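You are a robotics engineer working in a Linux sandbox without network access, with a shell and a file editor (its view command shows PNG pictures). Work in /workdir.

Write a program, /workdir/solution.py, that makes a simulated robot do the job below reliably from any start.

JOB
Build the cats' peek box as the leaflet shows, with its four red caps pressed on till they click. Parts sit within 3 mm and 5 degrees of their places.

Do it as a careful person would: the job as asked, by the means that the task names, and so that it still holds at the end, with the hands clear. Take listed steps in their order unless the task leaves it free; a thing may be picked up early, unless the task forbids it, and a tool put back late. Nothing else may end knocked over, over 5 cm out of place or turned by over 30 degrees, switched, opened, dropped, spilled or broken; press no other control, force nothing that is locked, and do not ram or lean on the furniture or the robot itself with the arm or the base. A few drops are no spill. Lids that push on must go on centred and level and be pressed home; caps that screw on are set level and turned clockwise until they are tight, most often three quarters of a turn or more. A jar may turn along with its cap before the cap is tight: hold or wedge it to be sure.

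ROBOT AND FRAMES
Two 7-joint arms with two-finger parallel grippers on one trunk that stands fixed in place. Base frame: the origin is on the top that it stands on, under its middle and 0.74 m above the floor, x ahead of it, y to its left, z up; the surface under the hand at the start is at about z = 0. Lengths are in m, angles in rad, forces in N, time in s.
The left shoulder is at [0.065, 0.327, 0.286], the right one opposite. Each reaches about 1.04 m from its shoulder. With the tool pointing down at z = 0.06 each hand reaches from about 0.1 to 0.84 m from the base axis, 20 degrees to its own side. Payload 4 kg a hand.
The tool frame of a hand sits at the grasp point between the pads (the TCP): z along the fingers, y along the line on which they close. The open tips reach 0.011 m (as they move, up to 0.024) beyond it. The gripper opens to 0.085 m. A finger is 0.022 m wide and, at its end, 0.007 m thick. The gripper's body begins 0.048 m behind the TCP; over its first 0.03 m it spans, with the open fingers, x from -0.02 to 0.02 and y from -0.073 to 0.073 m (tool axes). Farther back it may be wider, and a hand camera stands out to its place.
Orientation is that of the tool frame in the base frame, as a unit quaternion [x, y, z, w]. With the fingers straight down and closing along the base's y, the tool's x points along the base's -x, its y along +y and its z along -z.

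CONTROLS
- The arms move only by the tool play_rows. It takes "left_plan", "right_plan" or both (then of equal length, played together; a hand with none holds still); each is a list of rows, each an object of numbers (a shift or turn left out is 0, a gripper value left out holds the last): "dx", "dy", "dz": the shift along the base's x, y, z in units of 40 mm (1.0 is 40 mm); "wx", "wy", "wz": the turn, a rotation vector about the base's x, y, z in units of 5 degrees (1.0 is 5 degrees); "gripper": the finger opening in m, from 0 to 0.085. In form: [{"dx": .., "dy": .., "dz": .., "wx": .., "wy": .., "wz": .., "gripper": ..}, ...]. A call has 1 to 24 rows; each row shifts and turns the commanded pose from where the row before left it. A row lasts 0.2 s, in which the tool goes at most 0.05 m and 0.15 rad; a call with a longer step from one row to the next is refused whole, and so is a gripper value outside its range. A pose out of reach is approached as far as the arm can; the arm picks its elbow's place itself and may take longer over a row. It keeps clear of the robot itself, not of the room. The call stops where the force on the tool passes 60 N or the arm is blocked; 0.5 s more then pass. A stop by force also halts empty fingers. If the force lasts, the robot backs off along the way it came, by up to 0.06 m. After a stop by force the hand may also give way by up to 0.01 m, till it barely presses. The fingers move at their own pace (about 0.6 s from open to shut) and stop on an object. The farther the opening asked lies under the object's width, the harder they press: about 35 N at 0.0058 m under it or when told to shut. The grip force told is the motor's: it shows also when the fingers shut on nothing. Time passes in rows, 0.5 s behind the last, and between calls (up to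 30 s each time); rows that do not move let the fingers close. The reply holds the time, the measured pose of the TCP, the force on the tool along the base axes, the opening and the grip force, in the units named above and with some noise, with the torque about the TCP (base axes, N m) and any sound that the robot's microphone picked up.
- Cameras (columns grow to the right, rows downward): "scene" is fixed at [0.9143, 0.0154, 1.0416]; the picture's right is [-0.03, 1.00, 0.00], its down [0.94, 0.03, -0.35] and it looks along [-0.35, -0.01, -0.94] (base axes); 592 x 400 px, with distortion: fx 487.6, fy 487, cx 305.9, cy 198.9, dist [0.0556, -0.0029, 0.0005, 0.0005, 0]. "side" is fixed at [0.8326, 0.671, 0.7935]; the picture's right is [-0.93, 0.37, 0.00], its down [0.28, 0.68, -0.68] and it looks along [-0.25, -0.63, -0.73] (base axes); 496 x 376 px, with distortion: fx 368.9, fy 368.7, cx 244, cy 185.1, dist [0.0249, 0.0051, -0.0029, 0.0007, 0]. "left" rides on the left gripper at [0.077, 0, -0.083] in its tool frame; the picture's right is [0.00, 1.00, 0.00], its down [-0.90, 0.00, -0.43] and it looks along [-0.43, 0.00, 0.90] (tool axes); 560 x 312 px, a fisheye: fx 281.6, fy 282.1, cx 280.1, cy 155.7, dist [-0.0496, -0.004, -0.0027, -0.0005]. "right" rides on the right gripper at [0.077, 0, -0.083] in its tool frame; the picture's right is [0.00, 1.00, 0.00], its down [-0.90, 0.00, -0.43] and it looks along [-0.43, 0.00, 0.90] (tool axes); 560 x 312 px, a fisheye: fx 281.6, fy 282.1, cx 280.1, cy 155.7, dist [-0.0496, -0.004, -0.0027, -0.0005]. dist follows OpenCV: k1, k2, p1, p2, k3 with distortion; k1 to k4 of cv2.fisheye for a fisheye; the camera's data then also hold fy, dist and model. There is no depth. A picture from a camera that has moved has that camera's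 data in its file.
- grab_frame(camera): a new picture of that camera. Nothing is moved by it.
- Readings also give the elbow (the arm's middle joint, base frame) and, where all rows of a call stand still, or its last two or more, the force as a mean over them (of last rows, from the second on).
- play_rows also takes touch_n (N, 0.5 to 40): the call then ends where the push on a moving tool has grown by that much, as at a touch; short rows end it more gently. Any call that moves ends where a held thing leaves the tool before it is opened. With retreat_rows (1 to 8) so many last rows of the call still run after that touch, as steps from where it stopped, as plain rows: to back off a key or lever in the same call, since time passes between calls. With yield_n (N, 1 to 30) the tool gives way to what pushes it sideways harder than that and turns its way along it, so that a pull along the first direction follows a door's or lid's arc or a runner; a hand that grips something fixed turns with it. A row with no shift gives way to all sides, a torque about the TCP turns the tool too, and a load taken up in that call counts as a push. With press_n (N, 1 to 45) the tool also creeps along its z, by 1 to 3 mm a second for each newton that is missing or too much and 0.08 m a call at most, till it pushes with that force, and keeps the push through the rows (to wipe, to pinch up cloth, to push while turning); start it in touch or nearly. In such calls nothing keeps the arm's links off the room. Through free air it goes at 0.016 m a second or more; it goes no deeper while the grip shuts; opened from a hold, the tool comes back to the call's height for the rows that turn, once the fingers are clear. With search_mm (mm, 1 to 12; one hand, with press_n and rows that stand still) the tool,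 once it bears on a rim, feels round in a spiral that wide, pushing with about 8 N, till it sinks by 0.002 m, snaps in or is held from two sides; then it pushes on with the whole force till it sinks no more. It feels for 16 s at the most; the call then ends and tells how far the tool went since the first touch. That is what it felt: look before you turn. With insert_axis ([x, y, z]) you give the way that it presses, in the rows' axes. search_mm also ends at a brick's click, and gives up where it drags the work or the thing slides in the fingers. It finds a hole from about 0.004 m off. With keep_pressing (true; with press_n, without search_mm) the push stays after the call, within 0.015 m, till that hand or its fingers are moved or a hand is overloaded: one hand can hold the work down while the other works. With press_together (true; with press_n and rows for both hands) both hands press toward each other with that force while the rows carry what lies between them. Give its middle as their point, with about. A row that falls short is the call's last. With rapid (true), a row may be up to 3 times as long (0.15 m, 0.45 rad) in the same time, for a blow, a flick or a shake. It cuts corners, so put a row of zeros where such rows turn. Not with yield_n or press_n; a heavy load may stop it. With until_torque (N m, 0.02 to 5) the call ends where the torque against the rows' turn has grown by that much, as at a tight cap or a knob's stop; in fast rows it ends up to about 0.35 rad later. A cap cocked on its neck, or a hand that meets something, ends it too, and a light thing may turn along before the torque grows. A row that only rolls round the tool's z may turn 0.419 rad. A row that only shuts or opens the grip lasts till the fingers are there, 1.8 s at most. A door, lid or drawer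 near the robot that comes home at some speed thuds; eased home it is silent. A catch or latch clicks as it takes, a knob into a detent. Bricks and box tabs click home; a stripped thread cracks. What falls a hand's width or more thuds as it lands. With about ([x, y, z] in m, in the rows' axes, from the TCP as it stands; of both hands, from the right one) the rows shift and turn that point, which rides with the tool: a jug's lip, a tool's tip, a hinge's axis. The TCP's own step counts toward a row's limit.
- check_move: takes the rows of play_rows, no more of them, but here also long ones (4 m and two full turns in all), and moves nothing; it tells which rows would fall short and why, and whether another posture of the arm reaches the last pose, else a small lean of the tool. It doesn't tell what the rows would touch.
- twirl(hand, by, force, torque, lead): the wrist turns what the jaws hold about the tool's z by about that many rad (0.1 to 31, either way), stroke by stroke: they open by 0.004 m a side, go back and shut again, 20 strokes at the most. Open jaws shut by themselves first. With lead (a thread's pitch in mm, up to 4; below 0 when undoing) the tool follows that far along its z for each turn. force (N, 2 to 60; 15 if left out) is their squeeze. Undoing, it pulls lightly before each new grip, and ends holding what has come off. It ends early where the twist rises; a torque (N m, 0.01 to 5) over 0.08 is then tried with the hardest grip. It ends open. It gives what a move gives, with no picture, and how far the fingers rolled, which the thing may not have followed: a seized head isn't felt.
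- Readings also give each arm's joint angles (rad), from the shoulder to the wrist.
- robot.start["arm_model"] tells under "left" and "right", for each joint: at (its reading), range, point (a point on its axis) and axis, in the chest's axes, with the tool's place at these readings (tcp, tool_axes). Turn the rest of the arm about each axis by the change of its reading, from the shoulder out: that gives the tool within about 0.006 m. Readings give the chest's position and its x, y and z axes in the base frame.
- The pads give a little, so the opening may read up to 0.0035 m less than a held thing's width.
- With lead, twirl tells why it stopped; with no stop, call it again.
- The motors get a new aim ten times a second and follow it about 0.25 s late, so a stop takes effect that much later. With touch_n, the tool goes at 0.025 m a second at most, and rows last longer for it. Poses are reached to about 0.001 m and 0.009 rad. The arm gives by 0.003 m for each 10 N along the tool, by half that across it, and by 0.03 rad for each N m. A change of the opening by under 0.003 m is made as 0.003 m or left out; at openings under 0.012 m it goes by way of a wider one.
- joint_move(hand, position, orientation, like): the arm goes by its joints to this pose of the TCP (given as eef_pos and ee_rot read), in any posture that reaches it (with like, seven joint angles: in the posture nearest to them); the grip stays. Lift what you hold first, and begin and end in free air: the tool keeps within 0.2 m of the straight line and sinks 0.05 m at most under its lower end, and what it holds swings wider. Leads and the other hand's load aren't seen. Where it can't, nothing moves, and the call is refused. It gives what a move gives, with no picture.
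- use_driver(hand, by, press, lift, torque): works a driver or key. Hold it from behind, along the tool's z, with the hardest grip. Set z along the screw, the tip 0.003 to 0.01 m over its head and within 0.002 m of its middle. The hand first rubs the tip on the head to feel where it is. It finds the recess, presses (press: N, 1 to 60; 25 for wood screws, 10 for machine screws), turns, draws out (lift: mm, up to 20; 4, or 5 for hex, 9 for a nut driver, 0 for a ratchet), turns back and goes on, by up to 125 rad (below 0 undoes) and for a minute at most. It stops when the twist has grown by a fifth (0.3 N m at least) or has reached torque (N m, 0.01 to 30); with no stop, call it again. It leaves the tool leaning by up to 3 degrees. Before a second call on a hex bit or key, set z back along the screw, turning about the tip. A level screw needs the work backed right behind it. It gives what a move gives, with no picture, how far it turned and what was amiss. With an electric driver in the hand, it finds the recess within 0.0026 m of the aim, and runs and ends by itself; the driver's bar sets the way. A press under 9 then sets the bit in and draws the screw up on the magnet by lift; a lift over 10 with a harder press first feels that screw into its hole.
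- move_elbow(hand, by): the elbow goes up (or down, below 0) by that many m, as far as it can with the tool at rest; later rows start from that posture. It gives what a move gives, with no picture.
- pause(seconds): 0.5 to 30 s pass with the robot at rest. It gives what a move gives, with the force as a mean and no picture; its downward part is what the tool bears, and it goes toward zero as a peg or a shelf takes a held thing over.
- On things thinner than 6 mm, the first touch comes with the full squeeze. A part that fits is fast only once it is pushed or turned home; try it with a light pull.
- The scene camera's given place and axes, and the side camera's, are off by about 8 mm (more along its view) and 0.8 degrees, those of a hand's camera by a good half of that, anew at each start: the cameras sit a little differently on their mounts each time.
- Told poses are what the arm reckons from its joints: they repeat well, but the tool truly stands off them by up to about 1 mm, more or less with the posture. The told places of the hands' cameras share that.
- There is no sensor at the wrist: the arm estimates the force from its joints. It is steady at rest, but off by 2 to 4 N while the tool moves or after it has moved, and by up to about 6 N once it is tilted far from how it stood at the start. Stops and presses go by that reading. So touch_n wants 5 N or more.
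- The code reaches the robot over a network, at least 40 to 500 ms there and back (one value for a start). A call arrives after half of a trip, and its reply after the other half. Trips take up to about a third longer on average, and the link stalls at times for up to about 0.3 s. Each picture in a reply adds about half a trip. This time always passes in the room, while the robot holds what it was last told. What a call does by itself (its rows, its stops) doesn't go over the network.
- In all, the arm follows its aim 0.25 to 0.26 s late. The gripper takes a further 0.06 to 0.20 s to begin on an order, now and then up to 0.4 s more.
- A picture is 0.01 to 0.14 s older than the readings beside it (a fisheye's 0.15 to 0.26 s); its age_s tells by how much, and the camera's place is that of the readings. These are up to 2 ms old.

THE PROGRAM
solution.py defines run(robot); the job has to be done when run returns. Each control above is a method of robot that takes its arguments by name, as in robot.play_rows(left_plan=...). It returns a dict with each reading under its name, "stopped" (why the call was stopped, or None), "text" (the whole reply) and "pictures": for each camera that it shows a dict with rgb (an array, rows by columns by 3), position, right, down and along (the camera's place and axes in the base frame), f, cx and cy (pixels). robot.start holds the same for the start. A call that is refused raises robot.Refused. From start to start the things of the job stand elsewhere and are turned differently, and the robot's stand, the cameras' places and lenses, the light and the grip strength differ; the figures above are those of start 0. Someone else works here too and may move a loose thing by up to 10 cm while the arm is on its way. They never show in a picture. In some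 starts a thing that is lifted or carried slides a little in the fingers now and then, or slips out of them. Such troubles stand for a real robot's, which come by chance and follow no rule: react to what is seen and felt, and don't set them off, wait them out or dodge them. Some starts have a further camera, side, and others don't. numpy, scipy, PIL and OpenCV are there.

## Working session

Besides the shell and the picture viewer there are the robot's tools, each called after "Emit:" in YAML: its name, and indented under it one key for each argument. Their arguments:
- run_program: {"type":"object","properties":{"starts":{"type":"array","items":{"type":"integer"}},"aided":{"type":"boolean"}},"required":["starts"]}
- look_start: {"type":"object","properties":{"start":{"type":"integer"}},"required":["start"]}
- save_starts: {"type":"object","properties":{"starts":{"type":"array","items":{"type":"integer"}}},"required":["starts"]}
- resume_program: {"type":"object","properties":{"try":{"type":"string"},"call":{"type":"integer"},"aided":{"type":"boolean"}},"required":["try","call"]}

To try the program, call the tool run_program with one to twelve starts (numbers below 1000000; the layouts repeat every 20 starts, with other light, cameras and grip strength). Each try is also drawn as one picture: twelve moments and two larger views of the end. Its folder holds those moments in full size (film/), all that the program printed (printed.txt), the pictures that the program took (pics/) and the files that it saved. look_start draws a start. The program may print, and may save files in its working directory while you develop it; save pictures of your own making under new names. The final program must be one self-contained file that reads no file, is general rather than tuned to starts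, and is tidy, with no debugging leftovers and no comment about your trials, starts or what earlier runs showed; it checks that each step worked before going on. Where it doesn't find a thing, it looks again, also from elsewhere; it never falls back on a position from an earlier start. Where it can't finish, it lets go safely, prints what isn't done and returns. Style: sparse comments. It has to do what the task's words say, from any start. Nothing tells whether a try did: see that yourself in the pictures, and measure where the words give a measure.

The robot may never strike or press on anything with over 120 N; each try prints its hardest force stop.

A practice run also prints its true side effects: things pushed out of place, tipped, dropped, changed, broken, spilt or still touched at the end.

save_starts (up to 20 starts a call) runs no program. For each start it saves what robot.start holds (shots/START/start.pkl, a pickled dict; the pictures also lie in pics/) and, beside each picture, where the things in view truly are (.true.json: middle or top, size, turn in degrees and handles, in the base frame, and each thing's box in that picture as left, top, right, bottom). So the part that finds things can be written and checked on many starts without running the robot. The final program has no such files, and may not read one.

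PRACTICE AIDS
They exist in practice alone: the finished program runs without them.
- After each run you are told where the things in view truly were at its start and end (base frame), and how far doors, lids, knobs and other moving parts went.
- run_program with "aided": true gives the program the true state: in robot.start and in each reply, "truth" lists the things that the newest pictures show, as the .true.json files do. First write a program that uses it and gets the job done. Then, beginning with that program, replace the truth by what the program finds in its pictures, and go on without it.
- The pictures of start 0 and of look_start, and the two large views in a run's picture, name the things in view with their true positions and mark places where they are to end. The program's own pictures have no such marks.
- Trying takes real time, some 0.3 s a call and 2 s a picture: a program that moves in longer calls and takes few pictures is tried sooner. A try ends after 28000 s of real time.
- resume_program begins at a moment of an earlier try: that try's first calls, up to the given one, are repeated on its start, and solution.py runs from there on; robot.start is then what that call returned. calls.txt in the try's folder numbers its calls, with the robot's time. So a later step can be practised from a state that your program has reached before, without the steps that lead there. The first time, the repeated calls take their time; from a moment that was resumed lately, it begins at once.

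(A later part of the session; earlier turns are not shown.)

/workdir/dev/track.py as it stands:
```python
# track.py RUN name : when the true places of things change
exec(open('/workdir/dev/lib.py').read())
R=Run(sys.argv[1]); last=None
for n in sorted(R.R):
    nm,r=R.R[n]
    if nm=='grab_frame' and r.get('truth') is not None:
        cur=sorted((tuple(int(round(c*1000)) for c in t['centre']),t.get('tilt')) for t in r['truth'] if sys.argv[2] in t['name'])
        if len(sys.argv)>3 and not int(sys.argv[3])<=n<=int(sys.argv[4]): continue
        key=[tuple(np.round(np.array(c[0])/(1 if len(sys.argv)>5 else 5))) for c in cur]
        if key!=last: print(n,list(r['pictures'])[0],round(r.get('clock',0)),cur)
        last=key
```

```bash
cd /workdir && cat src/g_find.py src/h_plan.py
```

```text
# ---------------------------------------------------------------- finding the parts

CREDIBLE, SURE = 0.54, 0.7
# Where to search, from the mat's middle: at first for each shape, with a reach, and then for all that is missing.
FIRST_SEARCHES = [(LID, (-0.065, -0.28), (0.15, 0.15)), *[(shape, (0, 0.28), (0.2, 0.15)) for shape in PANELS],
                  (POST, (0.04, -0.2), (0.18, 0.4)), (CAP, (0.04, 0), (0.18, 0.5))]
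FIRST_LOOKS = [(0.06, -0.45), (0.05, -0.22), (0.08, 0.02), (0.02, 0.28)]
DISTRICTS = [(x, y) for x in (0.11, -0.12) for y in (0.02, 0.25, -0.21, -0.44, 0.48)]
MOUNTING = sigma(5, 5, 5, 0.6, 0.6, 0.6)
ARM_ERROR = sigma(1.5, 1.5, 1.5, 0.25, 0.25, 0.25)
BOX_AT_REST = sigma(0.25, 0.25, 0.25, 0.05, 0.05, 0.15)
SEATED = 0.0022
BOX_SHIFTS = np.array([(0, 0, 0), (5, 0, 0), (-5, 0, 0), (0, 5, 0), (0, -5, 0)]) * MM
# The mat with a rim that is not blue, and the leaflet's white foot with bare table before it.
CELL = 0.005
MAT_PATTERN = np.pad(np.ones((67, 169)), 5, constant_values=-2)
FOOT_PATTERN = np.outer((1, 1, 1, 0, -1, -1, -1), np.ones(85))
# Spots on the floor's top and on the mat beside it, with their chroma under a neutral light.
SWATCHES = [(np.array([(x, y, z) for x in range(-70, 71, 20) for y in ys]) * MM, chroma)
            for ys, z, chroma in (((-45, -20, 20, 45), 16, (0.13, 0.37)), ((-110, 110), 0, (-0.075, -0.065)))]


def find_pattern(views, colour, pattern, centre, reach, least):
    """The level pose within reach (x, y) of a centre where a colour best matches a pattern of cells, or None."""
    span, found = np.array(pattern.shape) * CELL / 2 + reach, None
    grid = np.stack(np.meshgrid(*(np.arange(-s, s, CELL) for s in span), [0], indexing='ij'), -1)[:, :, 0]
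    tints = [view.tint(colour) * view.open_sight() for view in views]
    for yaw in range(-20, 21):
        spots = apply(flat(*centre, yaw), grid)
        cells = [view.cells(view.project(spots)) for view in views]
        seen = (sum(tint[at] for tint, at in zip(tints, cells))
                / (sum(view.open_sight()[at] for view, at in zip(views, cells)) + 0.1))
        score = cv2.filter2D(seen, -1, pattern / (pattern > 0).sum()) * (abs(grid[..., :2]) < reach).all(-1)
        if score.max() > least:
            least, found = score.max(), flat(*spots.reshape(-1, 3)[score.argmax(), :2], 0, yaw)
    return found


def lead(views, thing, scene):
    """By how much the pictures favour a thing's pose over its lookalikes."""
    merits = [merit(views, Thing(thing.shape, T), scene) for T in lookalikes(thing.shape, thing.local)]
    return merits[0] - max(merits[1:], default=-100)


def on_mat(T):
    return flat(T[0, 3], T[1, 3], MAT_TOP, math.degrees(math.atan2(T[1, 0], T[0, 0])))


def marker(spot):
    """A stand-in to look at for the patch of table round a spot."""
    return Thing(PATCH, pose((spot[0], spot[1], 0)))


class Lookout(Room):
    """Finds the parts, and keeps track of them."""

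    def survey(self):
        for arm in self.arms:
            arm.unwind()
        scene = View(self.robot.grab_frame(camera='scene')['pictures']['scene'])
        self.board = Thing(BOARD, self.locate_mat([scene], (0.52, 0), (0.2, 0.35)))
        self.limits = surroundings(self.board.local)
        views = self.calibrate()
        self.balance(views)
        for spot in self.from_mat(FIRST_LOOKS):
            views += self.look_round(marker(spot), 0.31, 3)
        self.adjust(views)
        self.board.local = self.locate_mat(views, self.board.centre(), (0.06, 0.06))
        fit(views, [self.board], {self.board: sigma(10, 10, 0.1, 0.05, 0.05, 1)}, self.things, (6, 5, 4, 3, 2, 1.5, 1))
        self.things.append(self.board)
        foot = find_pattern(views, 'white', FOOT_PATTERN, (self.board.centre()[0] - 0.24, 0, 0), (0.07, 0.15), 0.45)
        self.limits = surroundings(self.board.local, foot)
        for shape, spot, reach in FIRST_SEARCHES:
            for thing in self.candidates(views, shape, self.from_mat([spot])[0], reach):
                if self.missing(shape) and self.has_room(thing):
                    self.things.append(thing)
            if shape is LONG_DIVIDER:
                self.adjust(views)
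        for shape in SEATS:
            self.hunt(shape)

    def locate_mat(self, views, centre, reach):
        for spots in ((), (0.25, -0.25), (0.0,)):
            views += [view for y in spots for view in self.look_round(marker((0.55, y)), 0.36, 2)]
            found = find_pattern(views, 'blue', MAT_PATTERN, (centre[0], centre[1], MAT_TOP), reach, 0.15)
            if found is not None:
                return found
        raise Setback('the mat is not to be seen')

    def calibrate(self):
        """Finds the floor, and from it how the hands' cameras truly sit."""
        centre = self.board.centre()
        for distance in (0.25, 0.3):
            views = [view for arm in self.arms for view in self.look_round(marker(centre), distance, 4, [arm])]
            for T in search(views, FLOOR, centre, (0.15, 0.15), [self.board], count=3):
                self.floor = Thing(FLOOR, on_mat(T))
                for arm in self.arms:
                    arm.mount.local = np.eye(4)
                free = {self.floor: sigma(10, 10, 0.05, 0.02, 0.02, 3), **{arm.mount: MOUNTING for arm in self.arms}}
                fit(views, [self.floor], free, (), (12, 10, 8, 8, 6, 6, 4, 4, 3, 3, 2, 2, 1.5))
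                self.things = [self.floor]
                self.adjust(views)
                if min(support([view], self.floor)[0] for view in views) > CREDIBLE:
                    return views
                for view in views:
                    view.local = np.eye(4)
        raise Setback('the floor is not to be seen')

    def balance(self, views):
        for arm in self.arms:
            casts = [np.median(np.concatenate([view.chroma(apply(self.floor.local, spots)) for view in views
                                               if view.side == arm.side]), 0) - chroma for spots, chroma in SWATCHES]
            arm.mount.cast = np.float32(np.clip(np.mean(casts, 0), -0.2, 0.2))

    def adjust(self, views):
        """Makes the cameras' mounts and the things agree best with all the views."""
        free = {arm.mount: MOUNTING for arm in self.arms}
        free.update({view: sigma(0.4, 0.4, 0.4, 0.06, 0.06, 0.06) for view in views})
        things = [t for t in self.things if t.shape is not BOARD]
        free.update({t: sigma(2, 2, 0.05 if t is self.floor else 1, 0.05, 0.05, 1) for t in things})
        fit(views, things, free, self.things, (2, 1.5, 1, 1, 0.8, 0.8))

    def from_mat(self, spots):
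        return list(apply(self.board.local, np.c_[spots, np.zeros(len(spots))]))

    def missing(self, shape):
        return max(len(SEATS.get(shape, ())), 1) - sum(t.shape is shape for t in self.things)

    def ground(self):
        return Boxes.join([self.limits.pick([0]), BOARD.core.pick([0]).at(self.board.local)])

    def has_room(self, thing):
        """Whether a thing would rest on something there, and not inside it."""
        shape, ground = thing.shape, self.ground()
        others = Boxes.join([ground] + [t.shape.core.at(t.at()) for t in self.standing(thing)])
        return ((others.distance(apply(thing.local, shape.filling)) < -MM).mean() < 0.2
                and shape.core.at(thing.local).gap(ground) > -0.005 and shape.hull.at(thing.local).gap(others) < 0.005)

    def haunts(self, shape):
        """Likely poses in which a part is hard to make out by its colour: in the rack, or in the box."""
        poses = [self.floor.at() @ seat for seat in self.open_seats(shape)]
        if shape is LONG_DIVIDER:
            poses += [T @ pose((0, 0, 0.6 * MM), turn(EX, lean)) for T in poses for lean in (-15, 15)]
        return poses + [self.board.local @ seat(x, y, 10.5) for x, y in RACK if shape is POST]

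    def candidates(self, views, shape, centre, reach, tumbled=False, seeds=()):
        """The poses of a shape near a spot that the views bear out, best first."""
        scene = self.standing()
        count = 3 + 2 * self.missing(shape)
        poses = [T for anyhow in {False, tumbled} for T in search(views, shape, centre, reach, scene, anyhow, count)]
        poses += [T for T in self.haunts(shape) if (abs(T[:2, 3] - centre[:2]) < reach).all()]
        things = [Thing(shape, T) for T in [*seeds, *poses]]
        things = [t for t in things if self.has_room(t) or t.local[2, 3] > 0]
        things = [t for t in things if refine(views, t, scene) > CREDIBLE and self.has_room(t)]
        return sorted(things, key=lambda t: -merit(views, t, scene))

    def inspect(self, thing, views):
        """Looks at a loose thing from near by till its pose is beyond doubt, adding to views; tells if it is there."""
        distance, scene, searched, share = 0.17 + thing.shape.radius / 2, self.standing(thing), False, 0
        taken = [v for v in views if np.linalg.norm(v.eye()[:3, 3] - thing.centre()) < 1.6 * distance
                 and v.sees(thing.centre())]
        for _ in range(7):
            near = [v for v in taken if v.sees(thing.centre())]
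            if len(near) >= 2:
                trial = Thing(thing.shape, thing.local)
                share = refine(near, trial, scene)
                if share < SURE and len(near) >= 3 and not searched:
                    self.things.remove(thing)
                    found = self.candidates(near, thing.shape, thing.centre(), (0.02, 0.02), True, [trial.local])
                    self.things.append(thing)
                    if not found and share <= CREDIBLE:
                        return False
                    trial, share, searched = [*found, trial][0], SURE, True
                if share > CREDIBLE:
                    thing.local = trial.local
                    if (share >= SURE or searched) and lead(near, thing, scene) > (15 if thing.shape is POST else 4):
                        return True
            taken.append(self.look_at([thing], distance, taken))
            views.append(taken[-1])
        return searched or share >= SURE

    def hunt(self, shape, near=None):
        """Searches till all the parts of a shape are accounted for: round a spot first, and then all over."""
        spots = self.from_mat(DISTRICTS + RANDOM.uniform(-0.025, 0.025, 2))
        if near is not None:
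            spots = [near, near] + sorted(spots, key=lambda spot: np.linalg.norm(spot - near))
        for spot in spots:
            if not self.missing(shape):
                return
            views = self.look_round(marker(spot), 0.26, 4)
            for thing in self.candidates(views, shape, np.array(spot), (0.15, 0.15), True):
                if self.missing(shape) and self.has_room(thing):
                    self.things.append(thing)
                    if not self.inspect(thing, views):
                        self.things.remove(thing)

    def register(self, views, *without, hand=None, places=()):
        """Lays the box on some views, as one hand reckons or else as both do; gives its support."""
        things, start, tried = [t for t in self.built() if t not in without], self.floor.local, []
        play = [view for view in views if view.side != hand]
        free = dict.fromkeys(play, ARM_ERROR)
        for T in [start, *(shifted(start, by) for by in BOX_SHIFTS), *places]:
            self.floor.local = on_mat(T)
            free[self.floor] = BOX_AT_REST if hand and not tried else sigma(3, 3, 1, 0.1, 0.1, 1)
            for view in play:
                view.local = np.eye(4)
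            fit(views, things, free, self.things, (4.5, 3.5) * bool(tried) + (2.6, 2, 1.6, 1.2, 1, 0.8))
            share = pooled_support(views, things, self.things)
            tried.append((share + 0.03 * (not tried), [key.local for key in free]))
            if share > SURE:
                break
        for key, T in zip(free, max(tried, key=lambda trial: trial[0])[1]):
            key.local = T
        return pooled_support(views, things, self.things)

    def sits(self, part, views):
        """Whether the views show a part of the box on its seat, or too little of it to doubt that."""
        if part in self.clicked or part.shape is LID and self.clicked:
            return True
        trial, scene = Thing(part.shape, part.at()), [t for t in self.things if t is not part]
        fit(views, [trial], {trial: sigma(2, 2, 3, 1, 1, 2)}, scene)
        share, seen = support(views, trial, scene)
        return ((share - CREDIBLE) * seen > -5 and lead(views, trial, scene) > -10
                and misfit(part.shape, trial.local, part.at()) < SEATED + 0.04 / (seen + 1))

    def check_box(self, views):
        if any(merit(views, part, self.things) < -12 for part in self.built()):
            raise Setback('a part of the box looks out of place')

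    def review(self):
        """Looks the box over: finds it again if it has moved, and takes the parts that do not sit for loose ones."""
        views = self.look_round(marker(self.floor.centre()), 0.27, 4)
        if self.register(views) < CREDIBLE:
            scene = [t for t in self.standing() if t not in self.built()]
            places = [T @ way for T in search(views, FLOOR, self.floor.centre(), (0.12, 0.12), scene, count=4)
                      for way in FLOOR.alike]
            self.register(views, places=[T for T in places if apart(T, self.floor.local)[1] < 90])
        for shape in reversed(SEATS):
            for part in self.built():
                if part.shape is shape and not self.sits(part, views):
                    part.loosen()
            if shape is LID and not self.open_seats(LID):
                break


# ---------------------------------------------------------------- choosing grasps

HAND_OVER_COST = 3.0
STAND_OFF = 0.05
# The stages of a hand-over: how much wider giver and taker open, how far off the taker is, and the least gap (mm).
PASSING = ((0, 0, 0, 0.5), (0.016, 0, 0, 0.5), (0, 0.016, 0, 3), (0, 0.016, 0.02, 3))


def pinches(shape):
    """Ways to pinch a part: spot, closing axis, way in, width, the tips' depth past the spot (mm), and drawback."""
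    if shape is POST:
        for across, z, depth, pitch in itertools.product((EX, EY), (28, 42, 56), (4, 14), range(0, 360, 15)):
            yield (0, 0, z), across, turn(across, pitch) @ -EZ, 25.8, depth, (14 - depth) / 25 + (56 - z) / 200
        for across, z, pitch in itertools.product((EX, EY), (20, 30, 42, 52, 62), (90, 270)):
            yield (0, 0, z), across, turn(across, pitch) @ -EZ, 25.8, -5, 2 + abs(z - 36) / 50
        for (z, width, step), depth in itertools.product(((81.5, 9.4, 15), (-0.5, 11.6, 90)), (1, 4)):
            for R in [turn(EZ, yaw) for yaw in range(0, 360, step)]:
                yield (0, 0, z), R @ EY, R @ EX, width, depth, 2.8 - depth / 10
    elif shape is CAP:
        holds = (10, 7, 0), (10, 3, 0.5), (13, 4, 0.75), (4, 3, 2)
        for yaw, (z, depth, cost), pitch in itertools.product(range(0, 180, 15), holds, range(0, 360, 15)):
            across = turn(EZ, yaw) @ EX
            if z > 4 or abs(pitch - 180) in range(60, 121):
                yield (0, 0, z), across, turn(across, pitch) @ -EZ, 23.8, depth, cost
        for yaw, depth in itertools.product(range(0, 360, 15), (3, 7)):
            yield (0, 0, 10), EZ, turn(EZ, yaw) @ EX, 20, depth, 2.5 - depth / 10
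    elif shape is LID:
        for yaw, pitch in itertools.product(range(0, 180, 30), range(-45, 46, 15)):
            across = turn(EZ, yaw) @ EX
            yield (0, 0, 20), across, turn(across, pitch) @ -EZ, 21.6, 10 - abs(pitch) / 15, 0
    else:
        end, _, height = shape.hi / MM
        for x in np.arange(-8, 9) * 10:
            for (z, way), pitch in itertools.product(((height - 9, -EZ), (9, EZ)), range(-45, 46, 15)):
                if abs(x) < end - 9:
                    yield (x, 0, z), EY, turn(EY, pitch) @ way, 5, 9, abs(pitch) / 100
            for way, depth in itertools.product((EY, -EY), (1.8, 7)):
                if abs(x) < end - 9:
                    yield (x, 0, height / 2), EZ, way, height, depth, 0.5 - depth / 20
            for way, roll, depth in itertools.product((EY, -EY), (-28, -20, -10, 10, 20, 28), (0, 1.8)):
                if abs(x) < end - 20 and x % 20 == 0:
                    R, (sine, cosine) = turn(EX, roll), turn(EZ, abs(roll))[1, :2]
                    yield ((x, 0, height / 2), R @ EZ, R @ way, height * cosine + 5 * sine, depth + height / 2 * sine,
                           1 + abs(roll) / 20 - depth / 10)
        for side, z, pitch in itertools.product((-1, 1), (10, height / 2, height - 10), range(-45, 46, 15)):
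            yield (side * (end - 9), 0, z), EY, turn(EY, pitch) @ EX * -side, 5, 9, 0.3
        # A panel that is hemmed in all round can still be taken with a finger in each peek hole.
        (x, _, z), _, r = shape.holes[0]
        for way, roll in itertools.product((EY, -EY), (-20, -10, 0, 10, 20)):
            sine, cosine = turn(EZ, abs(roll))[1, :2]
            width = 2 * (x - math.sqrt(r ** 2 - (11 / cosine) ** 2))
            yield (0, 0, z), EX, turn(EX, roll) @ way, width, 1.8 + 10 * sine, 1.2 + abs(roll) / 25


@functools.cache
def grasps(shape):
    """Tool poses in a part's frame, the part's width between the pads, and each one's drawback."""
    rows = []
    for (spot, across, way, width, depth, cost), flip in itertools.product(pinches(shape), (1, -1)):
        G = pose(np.array(spot) * MM + way * (depth * MM - tip_reach(width * MM)),
                 np.column_stack([np.cross(flip * across, way), flip * across, way]))
        if gripper(width * MM).pick(slice(4, None)).at(G).gap(shape.core) > 2 * MM:
            off_centre = apply(inv(G), shape.middle[None])[0, 0]
            rows.append((G, width * MM, cost + 5 * abs(off_centre + 0.02) * (shape in PANELS)))
    return [np.array(column) for column in zip(*rows)]


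def tightness(gaps, least=0.4 * MM):
    return np.where(gaps > least, 0.5 * (1 - gaps / 0.012) ** 2, np.inf)


def hardship(arm, tools, widths, obstacles):
    """How awkward it is to bring the fingers to each of these poses; infinite where it can't be done."""
    _, first, back = np.unique(np.c_[tools.reshape(-1, 16), widths].round(4) + 0, True, True, axis=0)
    tools, widths = tools[first], widths[first]
    cost = sum(arm.strain(T) for T in (tools, backed(tools, STAND_OFF), shifted(tools, 0.09 * EZ))) / 3
    cost = np.where(leaning(tools) < 1.7, cost + 0.8 * leaning(tools) ** 2, np.inf)
    for failed in arm.failures:
        cost += 1.5 * np.exp(-(np.linalg.norm(tools[:, :3, 3] - failed[:3, 3], axis=1) / 0.02) ** 2
                             - (np.linalg.norm(tools[:, :3, :3] - failed[:3, :3], axis=(1, 2)) / 0.6) ** 2)
    obstacles = obstacles.pick(np.linalg.norm(obstacles.poses[:, :3, 3] - tools[0, :3, 3], axis=1)
                               < 0.45 + np.linalg.norm(obstacles.half, axis=1))
    for width in np.unique(widths):
        for slack, by in ((0, 0), (0.012, 0), (0.012, 0.015), (0.012, 0.033), (0.012, STAND_OFF)):
            which = np.flatnonzero(np.isfinite(cost) & (widths == width))
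            if len(which):
                hand = gripper(width + slack)
                hand = hand.grown(0.003 * (np.arange(len(hand.half))[:, None] > 3))
                cost[which] += tightness(hand.at(backed(tools[which], by)).gap(obstacles, 0.012))
    return cost[back.ravel()]


class Plan:
    """Which hand takes a part and how; with a hand-over, which takes it from there and where."""

    def __init__(self, cost, part, seat, holds, meeting=None):
        self.cost, self.part, self.seat, self.holds, self.meeting = cost, part, seat, holds, meeting


class Planner(Lookout):
    def pick_costs(self, part, T):
        poses, widths, costs = grasps(part.shape)
        T = shifted(T, max(-part.shape.core.at(T).gap(self.ground()), 0) * EZ)
        return {arm: costs + hardship(arm, T @ poses, widths, self.obstacles(part)) for arm in self.arms}

    def seat_costs(self, shape, seat, obstacles):
        """For each hand and grasp, the cost of filling a seat, and the best way round for the part to sit."""
        poses, widths, _ = grasps(shape)
        seats, result = seat @ np.array(shape.alike), {}
        tools = (self.floor.at() @ seats)[:, None] @ poses
        for arm in self.arms:
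            cost = hardship(arm, tools.reshape(-1, 4, 4), np.tile(widths, len(seats)), obstacles)
            cost = cost.reshape(len(seats), -1)
            result[arm] = cost.min(0), seats[cost.argmin(0)]
        return result

    def plan(self, parts, seats):
        """The next move of the best pairing of parts and seats; failing that, just a hold on a part, or none."""
        picks = [self.pick_costs(part, part.local) for part in parts]
        fills = [self.seat_costs(parts[0].shape, seat, self.obstacles(*parts)) for seat in seats]
        table = np.array([[min(min((pick[arm] + fill[arm][0]).min(),
                                   pick[arm].min() + fill[self.other(arm)][0].min() + HAND_OVER_COST + 1, 50)
                               for arm in self.arms) for fill in fills] for pick in picks])
        pairs = sorted(zip(*optimize.linear_sum_assignment(table)), key=lambda pair: table[pair])
        for i, j in pairs + sorted(np.ndindex(table.shape), key=lambda pair: table[pair]):
            best = None
            for arm in self.arms:
                cost = picks[i][arm] + fills[j][arm][0]
                g = cost.argmin()
                if cost[g] < (best.cost if best else np.inf):
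                    best = Plan(cost[g], parts[i], fills[j][arm][1][g], [(arm, g)])
            for arm in self.arms:
                best = self.plan_hand_over(parts[i], arm, picks[i][arm], *fills[j][self.other(arm)], best)
            if best:
                return best
        cost, part, arm = min(((pick[arm], part, arm) for part, pick in zip(parts, picks) for arm in self.arms),
                              key=lambda option: option[0].min())
        return Plan(cost.min(), part, None, [(arm, cost.argmin())] if cost.min() < np.inf else [])

    def plan_hand_over(self, part, giver, pick, fill, seats, best):
        """A plan with a hand-over, if that beats the best one so far."""
        poses, widths, costs = grasps(part.shape)
        taker, fill, tried = self.other(giver), fill + costs, 0
        for g in np.argsort(pick):
            bound = (best.cost if best else 50) - HAND_OVER_COST - pick[g]
            takes = np.flatnonzero(fill < bound)
            if not len(takes) or tried > 8:
                break
            cost = fill[takes]
            for width in np.unique(widths[takes]):
                which = widths[takes] == width
                for mine, theirs, by, least in PASSING:
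                    hands = gripper(width + theirs).at(backed(poses[takes[which]], by))
                    cost[which] += tightness(hands.gap(gripper(widths[g] + mine).at(poses[g]), 0.012), least * MM) / 2
            for k in np.argsort(cost)[:3]:
                if cost[k] < bound:
                    tried += 1
                    strain, meeting = self.meeting(part, giver, g, takes[k])
                    total = pick[g] + cost[k] + strain + HAND_OVER_COST
                    if total < (best.cost if best else np.inf):
                        best = Plan(total, part, seats[takes[k]], [(giver, g), (taker, takes[k])], meeting)
        return best

    def meeting(self, part, giver, first, second):
        """The cost of the best pose in the air for a part held by both hands, and that pose."""
        shape, (poses, widths, _) = part.shape, grasps(part.shape)
        wrists = backed(poses[[first, second]], WRIST_TO_TCP)[:, :3, 3]
        across = swing(unit(wrists[0] - wrists[1]), giver.outward * EY)
        turns = [turn(EZ, yaw) @ turn(EY, spin) @ across for yaw in (-25, 0, 25) for spin in range(0, 360, 20)]
        spots = [(x, y, 0) for x in (0.44, 0.51, 0.58) for y in np.arange(-0.24, 0.35, 0.08)]
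        T = placed(shape, np.repeat(spots, len(turns), 0), np.tile(turns, (len(spots), 1, 1)))
        T = T[np.maximum(leaning(T @ poses[first]), leaning(T @ poses[second])) < 1.75]
        if not len(T):
            return np.inf, None
        hands = [gripper(widths[g] + 0.02).at(poses[g]) for g in (first, second)]
        points = apply(T, Boxes.join([shape.hull, *hands]).dotted(0.04))
        T[:, 2, 3] += (Relief(self.obstacles(part), 0.03).at(points) + 0.03 - points[..., 2]).max(1)
        centres = middle(shape, T)
        cost = (4 * centres[:, 2] + 0.4 * self.over_box(centres, 0.02)
                + 0.5 * np.linalg.norm(centres - part.centre(), axis=1) - 0.6)
        for arm, g in ((giver, first), (self.other(giver), second)):
            for by in (0, 0.09):
                cost += arm.strain(backed(T @ poses[g], by)) / 2 + 0.05 * leaning(T @ poses[g]) ** 2
        return max(cost.min(), 0), T[cost.argmin()]

    def retrievable(self, shape, T):
        """Whether a part that is let go of at a pose could be fitted from there, whichever way it topples."""
        ground = Relief(BOARD.hull.at(self.board.local))
        rolls = np.array([turn(EX, roll) for roll in (range(-15, 16, 3) if shape in PANELS else [0])])
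        for face in [n for n in (T[:3, 1], -T[:3, 1]) if n[2] > -0.3] if shape in PANELS else [EZ]:
            lying = placed(shape, middle(shape, T) - 0.033 * face, swing(face, EZ) @ T[:3, :3] @ rolls)
            points = apply(lying, shape.hull.dotted(0.005))
            rises = (ground.at(points) - points[..., 2]).max(1)
            part = Thing(shape, shifted(lying[rises.argmin()], rises.min() * EZ))
            if (shape.hull.at(part.local).gap(self.obstacles()) < -2 * MM
                    or self.plan([part], self.open_seats(shape)).seat is None):
                return False
        return True

    def shoves(self, part):
        """Ways to push a part along, those first that leave it easiest to take."""
        others, shape = self.obstacles(part), part.shape
        ways = rot(np.radians(np.arange(0, 360, 10))[:, None] * EZ) @ EX
        pushes = ways[:, None] * np.arange(0.02, 0.085, 0.01)[:, None]
        ends = shifted(np.tile(part.local, (*pushes.shape[:2], 1, 1)), pushes + MM * EZ)
        blocked = np.minimum.accumulate(shape.hull.at(ends).gap(others), axis=1) < -2 * MM
        points = apply(ends, shape.hull.dotted(0.01))
        hemmed = (Relief(others, 0.024).at(points) > points[..., 2].min() + 2 * MM).mean(-1)
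        astray = self.astray(middle(shape, ends))
        cost = hemmed + blocked + 20 * astray + RANDOM.uniform(0, 0.15, blocked.shape)
        best = [k for k in enumerate(cost.argmin(1)) if astray[k] <= max(self.astray(part.centre()[None])[0], 0.03)]
        for k in best:
            picks = self.pick_costs(part, shifted(part.local, pushes[k]))
            cost[k] += 0.2 * min(5, *(pick.min() for pick in picks.values()))
        return [pushes[k] for k in sorted(best, key=lambda k: cost[k])]

    def plan_shove(self, part):
        """A hand, the pose for its shut fingers just behind a part, and the push from there; or None."""
        ground, body = Relief(self.obstacles(part)), part.shape.hull.at(part.local)
        fingers, rest = gripper(0).pick(slice(4)).grown(MM).dotted(0.003), gripper(0).pick(slice(4, None)).grown(4 * MM)
        dots = np.r_[fingers[fingers[:, 2] > tip_reach(0) - 0.01], rest.dotted(0.015)]
        outline = body.dotted(0.005)
        for push in self.shoves(part):
            way, side = unit([push, np.cross(EZ, push)])
            spots = RANDOM.choice(outline, 6000) + RANDOM.uniform((-22, -6), (-9, 6), (6000, 2)) @ [way, side] * MM
            spots = spots[np.argsort(body.distance(spots) < 0.008, kind='stable')[:500]]
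            yaws = math.degrees(math.atan2(way[1], way[0])) + 90 * RANDOM.integers(4, size=500)
            leans = RANDOM.uniform(-0.7, 0.7, (500, 3)) * RANDOM.choice([0 * EZ, EX + EY], 500)
            tools = backed(np.array([tool_pose(*row) for row in zip(spots, yaws, leans)]), tip_reach(0))
            points = apply(tools, dots)
            tools[:, 2, 3] += np.max([(ground.at(points + (push + 0.005 * way) * f) - points[..., 2]).max(1)
                                      for f in np.linspace(0, 1, 9)], 0) + 0.5 * MM
            gaps = [gripper(0).at(shifted(tools, by)).gap(body) for by in (0 * way, 0.02 * EZ, 0.015 * way)]
            fits = (np.minimum(gaps[0], gaps[1]) > 2 * MM) & (gaps[2] < -2.5 * MM)
            cost = np.where(fits, 30 * (abs((spots - part.centre()) @ side) + tools[:, 2, 3]) + leaning(tools), np.inf)
            options = [(cost + arm.strain(tools) + arm.strain(shifted(tools, push + STAND_OFF * EZ)), arm)
                       for arm in self.arms]
            cost, arm = min(options, key=lambda option: option[0].min())
            if cost.min() < np.inf:
                return arm, tools[cost.argmin()], push + 0.005 * way
        return None
```

```bash
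cd /workdir && cat src/e_arm.py src/f_room.py; cat mk.sh
```

```text
# ---------------------------------------------------------------- arms

UPPER_ARM, FOREARM, WRIST_TO_TCP = 0.4208, 0.3143, 0.3096
WIDE_OPEN = 0.085
ROW_KEYS = ('dx', 'dy', 'dz', 'wx', 'wy', 'wz')
ROW_UNITS = np.repeat([0.04, math.radians(5)], 3)


class Setback(Exception):
    """A step did not go as planned."""


class BadHold(Setback):
    """A part has shifted in the fingers so that it has to be taken anew."""


class Lost(Setback):
    """A part is not where it was."""

    def __init__(self, shape, near):
        super().__init__(f'lost a {shape.name}')
        self.shape, self.near = shape, near


def tip_reach(width):
    return math.sqrt(0.0575 ** 2 - (width / 2 - 0.0055) ** 2) - 0.0335


def gripper(width):
    """The hand as boxes in its tool frame: the two pads first, the camera and the wrist last."""
    h, t = width / 2 / MM, tip_reach(width) / MM
    links = [(-11, 11, h, h + 7.5, t - 37.5, t), (-8, 8, h + 7, h + 14, t - 37.5, t - 5.5),
             (-19.5, 19.5, h, h + 15, t - 52, t - 37.5), (-14, 14, h + 15, h + 31, t - 60, t - 44),
             (-19.5, 19.5, min(h, 12), max(h + 31, 62), -95, t - 52)]
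    return Boxes.spans(*[(x0, x1, s * y0, s * y1, z0, z1) for x0, x1, y0, y1, z0, z1 in links for s in (-1, 1)],
                       (-20, 20, -30, 30, -95, -48), (-62, 38, -43, 43, -150, -80), (30, 98, -16, 16, -125, -79),
                       (-47, 76, -50, 50, -180, -125), (-47, 47, -47, 47, -330, -180))


def glide(A, B, count, long_way=False):
    """Poses on the straight line from A to B, leaning and turning evenly."""
    (lean0, yaw0), (lean1, yaw1) = lean_and_yaw(A[:3, :3]), lean_and_yaw(B[:3, :3])
    by = wrapped(yaw1 - yaw0)
    by -= math.copysign(2 * math.pi, by) * long_way
    f = (np.arange(count)[:, None] + 1) / count
    R = rot(lean0 + f * (lean1 - lean0)) @ rot((yaw0 + f * by) * EZ) @ DOWN
    return pose(A[:3, 3] + f * (B[:3, 3] - A[:3, 3]), R)


def wrapped(angle):
    return (angle + math.pi) % (2 * math.pi) - math.pi


def as_rows(start, poses):
    return [dict(zip(ROW_KEYS, map(float, offset(B, A) / ROW_UNITS))) for A, B in zip([start, *poses], poses)]


def paced(start, poses, step=0.04, spin=0.14):
    """The same path in steps that one row each can take."""
    rows = []
    for A, B in zip([start, *poses], poses):
        d = offset(B, A)
        count = max(1, math.ceil(max(np.linalg.norm(d[:3]) / step, np.linalg.norm(d[3:]) / spin) - 1e-6))
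        rows += [nudged(A, d * (k + 1) / count) for k in range(count)]
    return rows


def backed(tools, by):
    return shifted(tools, -by * tools[..., :3, 2])


def leaning(tools):
    return np.arccos(np.clip(-tools[..., 2, 2], -1, 1))


class Arm:
    def __init__(self, room, side):
        self.room, self.side, self.outward = room, side, 1 if side == 'left' else -1
        start = room.robot.start
        model = start['arm_model'][side]
        chest = pose(start['chest position'], np.transpose(start['chest axes']))
        self.shoulder = apply(chest, np.array([[*model['point'][0][:2], model['point'][1][2]]]))[0]
        self.first_sign = np.sign(model['axis'][0][2])
        self.last_sign = np.sign(np.dot(model['axis'][6], model['tool_axes'][2]))
        self.mount, self.held, self.origin, self.grip, self.failures = Mount(), None, None, 0.0, []
        self.aim = self.at()
        self.camera = inv(self.aim) @ View(start['pictures'][side]).told

    def read(self, name):
        return self.room.readings[f'{self.side}_{name}']

    def at(self):
        return pose(self.read('eef_pos'), Rotation.from_quat(self.read('ee_rot')).as_matrix())

    def width(self):
        return float(np.clip(self.read('grip_width'), 0, WIDE_OPEN))

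    def holds(self, width, within=0.0016):
        return self.read('grip_force') > 5 and self.width() > 0.002 and abs(self.width() - width) < within

    def joints(self, poses):
        """Where the wrist and the raised elbow are at each pose."""
        wrist = backed(poses, WRIST_TO_TCP)[..., :3, 3]
        line = wrist - self.shoulder
        far = np.linalg.norm(line, axis=-1, keepdims=True)
        along = (UPPER_ARM ** 2 - FOREARM ** 2 + far ** 2) / (2 * far)
        up = unit(EZ - line * line[..., 2:] / far ** 2) * np.sqrt(np.maximum(UPPER_ARM ** 2 - along ** 2, 0))
        return wrist, self.shoulder + line * along / far + up

    def bones(self, poses):
        """Points along the arm, from the back of the hand to the elbow."""
        wrist, elbow = self.joints(poses)
        back = backed(poses, 0.2)[..., :3, 3]
        return np.stack([back, *np.linspace((back + wrist) / 2, wrist, 2), *np.linspace(wrist, elbow, 6)[1:]], -2)

    def posture(self, poses):
        """The wrist's distance from the shoulder, its bend and its roll."""
        z, (wrist, elbow) = poses[..., :3, 2], self.joints(poses)
        forearm = unit(wrist - elbow)
        hinge = np.cross(z, forearm)
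        roll = np.arctan2((hinge * poses[..., :3, 0]).sum(-1), (hinge * poses[..., :3, 1]).sum(-1))
        return np.linalg.norm(wrist - self.shoulder, axis=-1), np.arccos(np.clip((forearm * z).sum(-1), -1, 1)), roll

    def strain(self, poses):
        """0 for easy poses, more near the joints' ends, infinite out of reach."""
        far, bend, roll = self.posture(poses)
        from_other = np.linalg.norm(backed(poses, WRIST_TO_TCP)[..., :2, 3] - self.shoulder[:2] * (1, -1), axis=-1)
        cost = (np.maximum(far - 0.67, 0) * 15 + np.maximum(bend - 1.7, 0) * 3 + np.maximum(0.5 - bend, 0) * 3
                + np.maximum(abs(roll) - 2.4, 0) * 2 + np.maximum(0.27 - from_other, 0) * 15)
        return np.where((far < 0.72) & (far > 0.27) & (bend < 1.96) & (bend > 0.15) & (abs(roll) < 2.9), cost, np.inf)

    def long_way(self, goal):
        """Whether the wrist has to turn the long way round to get to a pose."""
        roll = np.unwrap(self.posture(np.array([self.aim, *glide(self.aim, goal, 12)]))[2])
        now = self.read('joint angles')[6] * self.last_sign
        return abs(now + wrapped(roll[0] - now) + roll[-1] - roll[0]) > math.pi

    def play(self, poses, grip=None, rest=0, **options):
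        """Plays one row to each pose and then rests; gives why the arm stopped, if it did."""
        rows = as_rows(self.aim, poses) + [{} for _ in range(rest)]
        if grip is not None:
            rows[0]['gripper'] = float(np.clip(grip, 0, WIDE_OPEN))
        for i in range(0, len(rows), 24):
            stopped = self.room.call('play_rows', **{f'{self.side}_plan': rows[i:i + 24]}, **options)['stopped']
            if stopped or self.held and not self.holds(self.grip):
                break
        self.aim = poses[-1] if len(poses) else self.aim
        shift, angle = apart(self.aim, self.at())
        if stopped or shift > 1.2 * MM or angle > 0.6:
            self.aim = self.at()
        return stopped

    def slide(self, goal, step=0.03, **options):
        return self.play(paced(self.aim, [goal], step), **options)

    def steer(self, goal, step, **options):
        """Slides to a pose, making up for how far the hand now stands off its aim."""
        self.aim = self.at()
        return self.slide(goal, step, **options)

    def set_grip(self, width):
        self.play([], width, rest=1)

    def shortfall(self, poses):
        """Why the arm could not follow a path, if it could not."""
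        every = math.ceil(len(poses) / 24)
        rows = as_rows(self.aim, list(poses)[::-every][::-1])
        try:
            return self.room.robot.check_move(**{f'{self.side}_plan': rows})['text'].partition('fall short')[2]
        except self.room.robot.Refused as refusal:
            return str(refusal)

    def twisted(self):
        """Whether the wrist has flipped over, which drags the elbow down."""
        swivel, bend = self.read('joint angles')[4:6]
        return bend < 0 and abs(swivel) > math.pi / 2

    def raise_elbow(self):
        sag = self.joints(self.aim)[1][2] - self.read('elbow')[2]
        if sag > 0.025:
            with contextlib.suppress(Setback):
                self.room.call('move_elbow', hand=self.side, by=float(sag))

    def unwind(self):
        self.slide(shifted(self.aim, max(0, 0.34 - self.aim[2, 3]) * EZ))
        self.repose(tool_pose((0.47, self.outward * 0.4, 0.34), self.outward * 60))

    def repose(self, T):
        """Goes to a pose by the joints, ending in the usual elbow-up posture."""
        _, bend, roll = self.posture(T)
        line = self.joints(T)[0] - self.shoulder
        like = [self.first_sign * math.atan2(line[1], line[0]), 0.6, 0, 1.5, 0, bend, self.last_sign * roll]
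        self.room.call('joint_move', hand=self.side, position=T[:3, 3].tolist(), like=list(map(float, like)),
                       orientation=Rotation.from_matrix(T[:3, :3]).as_quat().tolist())
        self.aim = self.at()


# ---------------------------------------------------------------- moving about and looking

CLEARANCE = 0.015
OVER_ALL_PARTS = 0.105
LOOKS = np.array([turn(EZ, yaw) @ DOWN @ turn(EY, lean)
                  for yaw in range(0, 360, 20) for lean in (70, 55, 15, 0, -15, -30, -45)])
AIMS = unit([(0, 0, 1), (-0.3, 0, 1), (0.3, 0, 1)])
DETOURS = np.array(list(itertools.product(np.arange(0.36, 0.7, 0.055), np.arange(-0.42, 0.5, 0.07))))


def surroundings(mat, foot=None):
    """The table, the leaflet that leans behind the mat (wherever it may, until its foot is seen), and the far side."""
    half, foot = (330, flat(mat[0, 3] - 0.19, 0, 0)) if foot is None else (250, foot)
    leaflet = Boxes.spans((-200, 0, -half, half, -20, 340)).at(foot @ pose(0.01 * EX, turn(EY, -35)))
    beyond = Boxes.spans((-100, 1100, -1200, -625, 0, 180)).at(pose((0, mat[1, 3], 0)))
    return Boxes.join([Boxes.spans((-200, 1100, -1200, 1200, -50, 0)), leaflet, beyond])


class Room:
    """The robot, with what it knows of the things around it."""

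    def __init__(self, robot):
        self.robot, self.readings = robot, robot.start
        self.arms = [Arm(self, 'left'), Arm(self, 'right')]
        self.things, self.floor, self.clicks, self.clicked = [], None, 0, set()
        self.limits = surroundings(flat(0.55, 0, 0))

    def call(self, name, **arguments):
        try:
            self.readings = getattr(self.robot, name)(**arguments)
        except self.robot.Refused as refusal:
            raise Setback(f'a move was refused: {refusal}') from None
        self.clicks += bool(re.search(r'heard:.*(snap|click)', self.readings['text']))
        return self.readings

    def other(self, arm):
        return self.arms[arm is self.arms[0]]

    def tools(self):
        return {arm.side: arm.at() for arm in self.arms}

    def standing(self, *without):
        return [t for t in self.things if t not in without and not isinstance(t.parent, str)]

    def loose(self, shape):
        return [t for t in self.things if t.shape is shape and t.parent is not self.floor]

    def built(self):
        return [t for t in self.things if self.floor in t.chain()]

    def open_seats(self, shape):
        taken = [middle(shape, t.local) for t in self.built() if t.shape is shape]
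        return [s for s in SEATS[shape] if all(np.linalg.norm(middle(shape, s) - spot) > 0.02 for spot in taken)]

    def over_box(self, points, margin=0.0):
        return (abs(apply(inv(self.floor.at()), points)[:, :2]) < FLOOR.hi[:2] + margin).all(1)

    def astray(self, points):
        """How far points lie off the mat toward the table's edges or the robot."""
        x, y, _ = np.moveaxis(apply(inv(self.board.local), points), -1, 0)
        return abs(x - np.clip(x, -0.21, 0.15)) + np.maximum(abs(y) - 0.42, 0)

    def obstacles(self, *without):
        return Boxes.join([self.limits] + [t.shape.hull.at(t.at()) for t in self.standing(*without)])

    def bulk(self, arm, width=None):
        """A hand and what it holds, in the tool frame."""
        hand = gripper(arm.width() if width is None else width)
        return Boxes.join([hand, arm.held.shape.hull.at(arm.held.local)]) if arm.held else hand

    def leeway(self, arm, poses, sinking=0.0):
        """The gap from an arm at each pose to the other arm, whose hand may yet sink by so much."""
        other = self.other(arm)
        there = [shifted(other.at(), -by * EZ) for by in {0, sinking / 2, sinking}]
        hands = self.bulk(arm).at(poses).gap(Boxes.join(self.bulk(other).at(T) for T in there), 0.05)
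        between = arm.bones(poses)[:, :, None] - other.bones(np.array(there)).reshape(-1, 3)
        return np.minimum(hands, np.linalg.norm(between, axis=-1).min((1, 2)) - 0.13)

    def crowded(self, arm, poses, sinking=0.0):
        """Whether the other arm is too near to each pose."""
        other = self.other(arm)
        uncrossed = (arm.joints(poses)[0] - other.joints(other.at())[0])[:, 1] * arm.outward
        return (uncrossed < 0.08) | (self.leeway(arm, poses, sinking) < 0.035)

    def route(self, arm, goal, opening):
        """A way to a pose over all that stands between; a load is kept low, and off the box and the table's edge."""
        start, load = arm.aim, arm.held
        relief = Relief(self.obstacles(), CLEARANCE)
        dots = Boxes.join([self.bulk(arm), self.bulk(arm, opening).pick(slice(8))]).dotted(0.025)
        long_way = arm.long_way(goal)
        spin = apart(glide(start, goal, 8, long_way)[0], start)[1] * 8
        direct = np.linalg.norm(goal[:2, 3] - start[:2, 3])
        extra = np.linalg.norm(DETOURS - start[:2, 3], axis=1) + np.linalg.norm(DETOURS - goal[:2, 3], axis=1) - direct
        found = []
        for via in [(start[:2, 3] + goal[:2, 3]) / 2, *DETOURS[extra < (0.25 if load else -1)]]:
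            corners = np.array([start[:2, 3], via, goal[:2, 3]])
            marks = np.r_[0, np.cumsum(np.linalg.norm(np.diff(corners, axis=0), axis=1) + 1e-9)]
            count = math.ceil(max(marks[-1] / 0.024, spin / 7.5, 1))
            poses = np.array([start, *glide(start, goal, count, long_way)])
            for axis in (0, 1):
                poses[:, axis, 3] = np.interp(np.linspace(0, marks[-1], count + 1), marks, corners[:, axis])
            points = apply(poses, dots)
            ground = np.maximum(relief.at(points), 0 if load else OVER_ALL_PARTS)
            needed = poses[:, 2, 3] + (ground + CLEARANCE - points[..., 2]).max(1)
            needed = ndimage.maximum_filter1d(needed, 3, mode='nearest')
            if not load:
                needed = np.maximum(needed, poses[:, 2, 3])
            steps = abs(np.arange(count + 1) - np.arange(count + 1)[:, None])
            needed[[0, -1]] = np.maximum(needed[[0, -1]], poses[[0, -1], 2, 3])
            poses[:, 2, 3] = (needed - 0.02 * steps).max(1)
            cost = 100 * (arm.posture(poses)[0] > 0.722).mean() + marks[-1]
            if load:
                centres = apply(poses, apply(load.local, load.shape.middle[None]))[:, 0]
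                risk = 12 * centres[:, 2] + 4 * self.over_box(centres, 0.01) + 30 * np.maximum(centres[:, 0] - 0.66, 0)
                cost += risk.mean() * max(marks[-1], spin / 400)
            found.append((cost, [poses[0], *poses, poses[-1], goal]))
        return np.array(min(found, key=lambda way: way[0])[1])

    def travel(self, arm, goal, opening=None, make_way=True):
        """Takes a hand to a pose in free air; the other one makes way if it is empty."""
        other = self.other(arm)
        if make_way and arm.twisted() and not arm.held:
            self.park(arm)
        arm.raise_elbow()
        path = self.route(arm, goal, opening)
        if make_way and not other.held and self.crowded(arm, path).any():
            self.park(other)
        shortfall = arm.shortfall(path)
        if 'other arm' in shortfall and make_way and not other.held:
            self.park(other)
            shortfall = arm.shortfall(path)
        if other.held and ('other arm' in shortfall or self.leeway(arm, path[2:]).min() < 0.015):
            raise Setback(f'the {other.side} hand is in the way')
        if shortfall:
            high = shifted(goal, max(0, 0.25 - goal[2, 3]) * EZ)
            self.check(arm, arm.slide(shifted(arm.aim, max(0, 0.25 - arm.aim[2, 3]) * EZ)))
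            arm.repose(high if np.isfinite(arm.strain(high)) else path[-2])
            path = self.route(arm, goal, opening)
        self.check(arm, arm.play(paced(arm.aim, path), opening, rest=2))
        shift, angle = apart(arm.at(), goal)
        if shift > 0.008 or angle > 3:
            raise Setback(f'the {arm.side} hand fell short of its goal')

    def travel_to_any(self, options, purpose):
        """Goes to the cheapest of some (cost, arm, pose) options that can be reached, and gives its arm."""
        costs = np.array([cost for cost, _, _ in options])
        wrists = np.array([arm.joints(tool)[0] for _, arm, tool in options])
        for _ in options[:16]:
            best = costs.argmin()
            try:
                self.travel(*options[best][1:])
                return options[best][1]
            except Lost:
                raise
            except Setback:
                costs += 2 * np.exp(-(np.linalg.norm(wrists - wrists[best], axis=1) / 0.07) ** 2)
        raise Setback(f'there is no way to {purpose}')

    def check(self, arm, stopped=None):
        """Raises a setback where the hand has lost its load or was stopped."""
        if arm.held and not arm.holds(arm.grip, WIDE_OPEN):
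            part, arm.held = arm.held, None
            self.things.remove(part)
            raise Lost(part.shape, part.centre(self.tools()))
        if arm.held and not arm.holds(arm.grip):
            arm.grip = arm.width()
            raise BadHold(f'the {arm.held.shape.name} has shifted in the hand')
        if stopped:
            raise Setback(stopped)

    def park(self, arm):
        rest = tool_pose((0.42, arm.outward * 0.52, 0.28), arm.outward * 60)
        if apart(arm.aim, rest)[0] > 0.01:
            self.travel(arm, rest, make_way=False)
        if arm.twisted() and not arm.held:
            with contextlib.suppress(Setback):
                arm.unwind()
            self.travel(arm, rest, make_way=False)

    def snap(self, arm):
        view = View(self.robot.grab_frame(camera=arm.side)['pictures'][arm.side], arm.side, arm.mount)
        view.tools = {**self.tools(), arm.side: view.told @ inv(arm.camera)}
        view.robot_boxes = Boxes.join(gripper(a.width()).pick(slice(11 if a is arm else None)).at(view.tools[a.side])
                                      for a in self.arms).grown(MM)
        return view

    def viewpoints(self, arm, thing, distance, taken, sinking):
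        """Poses for a hand's camera to look at a thing from, and how poor each one is."""
        other, sunk = self.other(arm), -sinking / 2 * EZ
        T = shifted(thing.at(self.tools()), sunk * (thing is other.held))
        target = middle(thing.shape, T)
        look, aim, far = np.array(list(itertools.product(range(len(LOOKS)), range(len(AIMS)), range(6)))).T
        R, far = LOOKS[look], 1.17 ** far
        rays = np.einsum('nij,nj->ni', R @ arm.camera[:3, :3], AIMS[aim])
        eyes = target - rays * distance * far[:, None]
        tools = pose(eyes - R @ arm.camera[:3, 3], R)
        roll = arm.posture(tools)[2] - arm.posture(arm.aim)[2]
        faces = 1 / (thing.shape.hi - thing.shape.lo)
        face_on = abs(rays @ T[:3, :3]) @ faces / np.linalg.norm(faces)
        cost = (arm.strain(tools) + 2.5 * far / (0.3 + 0.7 * face_on) + 0.7 * leaning(tools) + 0.15 * abs(roll)
                + 8 * (1 - AIMS[aim, 2]) + 5 * np.maximum(rays[:, 2] + 0.5, 0)
                + np.linalg.norm(tools[:, :3, 3] - arm.aim[:3, 3], axis=1))
        for view in taken:
            cost += 3 * np.exp((rays @ unit(target - view.eye()[:3, 3]) - 1) * 5)
        cost[apply(tools, gripper(arm.width()).corners().reshape(-1, 3))[..., 2].min(1) < OVER_ALL_PARTS] = np.inf
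        best = np.argsort(cost)[:np.isfinite(cost).sum()][:None if other.held else 250]
        if not len(best):
            return []
        cost, tools, eyes = cost[best], tools[best], eyes[best]
        blockers = [self.limits] + [t.shape.core.at(t.at()) for t in self.standing(thing)]
        if other.held:
            bulk = gripper(other.width()) if thing is other.held else self.bulk(other)
            blockers.append(bulk.at(shifted(other.at(), sunk)))
        blockers = Boxes.join(blockers)
        cost += 4 * np.mean([blockers.hides(spot, eyes, 0) for spot in apply(T, thing.shape.filling[:12])], 0)
        crowded = self.crowded(arm, tools, sinking)
        unfit = (gripper(arm.width()).at(tools).gap(self.obstacles()) < 0.025) | crowded & bool(other.held)
        return [(c, arm, tool) for c, tool in zip((cost + 0.4 * crowded)[~unfit], tools[~unfit])]

    def look_at(self, things, distance, taken=(), arms=None, sinking=0.0):
        """A new picture of any of some things, from a side that the views taken so far lack."""
        options = [option for arm in arms or self.arms if not arm.held for thing in things
                   for option in self.viewpoints(arm, thing, distance, taken, sinking)]
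        return self.snap(self.travel_to_any(options, f'see the {things[0].shape.name}'))

    def look_round(self, thing, distance, count, arms=None):
        """So many pictures of a thing from different sides, or at least two."""
        views = []
        try:
            while len(views) < count:
                views.append(self.look_at([thing], distance, views, arms))
        except Setback:
            if len(views) < 2:
                raise
        return views
#!/bin/bash
cd /workdir
case "$1" in
  final) cat src/*.py > solution.py;;
  *) cat src/*.py dev/tail.py > solution.py;;
esac
python3 -m py_compile solution.py && rm -rf __pycache__
```

```bash
cd /workdir && python dev/track.py 043_start366 "floor" | head -30; ls runs | tail -12; ls dev; cat dev/sum.sh
```

```text
5 scene 0 [((500, 130, 18), 0)]
39 right 0 []
56 right 0 [((500, 130, 18), 0)]
63 right 0 []
98 left 0 [((500, 130, 18), 0)]
119 left 0 []
133 left 0 [((500, 130, 18), 0)]
200 right 0 []
221 right 0 [((500, 130, 18), 0)]
311 left 0 []
326 left 0 [((500, 130, 18), 0)]
486 right 0 [((481, 154, 18), 0)]
501 left 0 []
504 left 0 [((481, 154, 18), 0)]
521 left 0 []
524 left 0 [((481, 154, 18), 0)]
531 left 0 []
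534 left 0 [((481, 154, 18), 0)]
653 right 0 []
655 left 0 [((481, 154, 18), 0)]
685 left 0 []
703 right 0 [((481, 154, 18), 0)]
805 left 0 []
812 left 0 [((481, 154, 18), 0)]
834 left 0 []
860 left 0 [((481, 154, 18), 0)]
893 left 0 []
900 left 0 [((481, 154, 18), 0)]
928 left 0 []
935 left 0 [((482, 154, 18), 0)]
041_start353
042_start350
043_start360
043_start361
043_start362
043_start363
043_start364
043_start365
043_start366
043_start367
043_start368
043_start369
base.py
c1.py
cam0.py
e1.py
e2.py
e3.py
elb.py
elb2.py
exp_pb.py
exp_shut.py
exp_upto_short.py
fake.py
g1.py
g2.py
g3.py
gt.pkl
ld.py
ld2.py
ld3.py
lib.py
mc.py
mc2.py
mont.py
p1.py
resume.py
s1.py
s2.py
s3.py
s4.py
s5.py
sd.py
sd2.py
show.py
sub.py
sum.sh
t1.py
t2.py
t3.py
t4.py
t5.py
t6.py
t7.py
t8.py
t9.py
tail.py
track.py
truthworld.py
w1.py
x1.py
x2.py
x3.py
x4.py
x5.py
zoom.py
#!/bin/bash
# sum.sh RUN : one line per start
for d in /workdir/runs/$1*; do echo "${d##*/}: $(grep -E "THREAD|PRINT|END|== (hand|set|hunt|put)|leant|passed its limit|Error|REFUSED|False" $d/log.txt | grep -v "tries 1$" | sed -E 's/PRINT //; s/Setback: //; s/ \[-? ?[0-9. -]+\]//g; s/^\[([0-9]+) [0-9]+\]/\1/' | cut -c1-70 | head -${2:-24} | tr '\n' '|')"; done
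```

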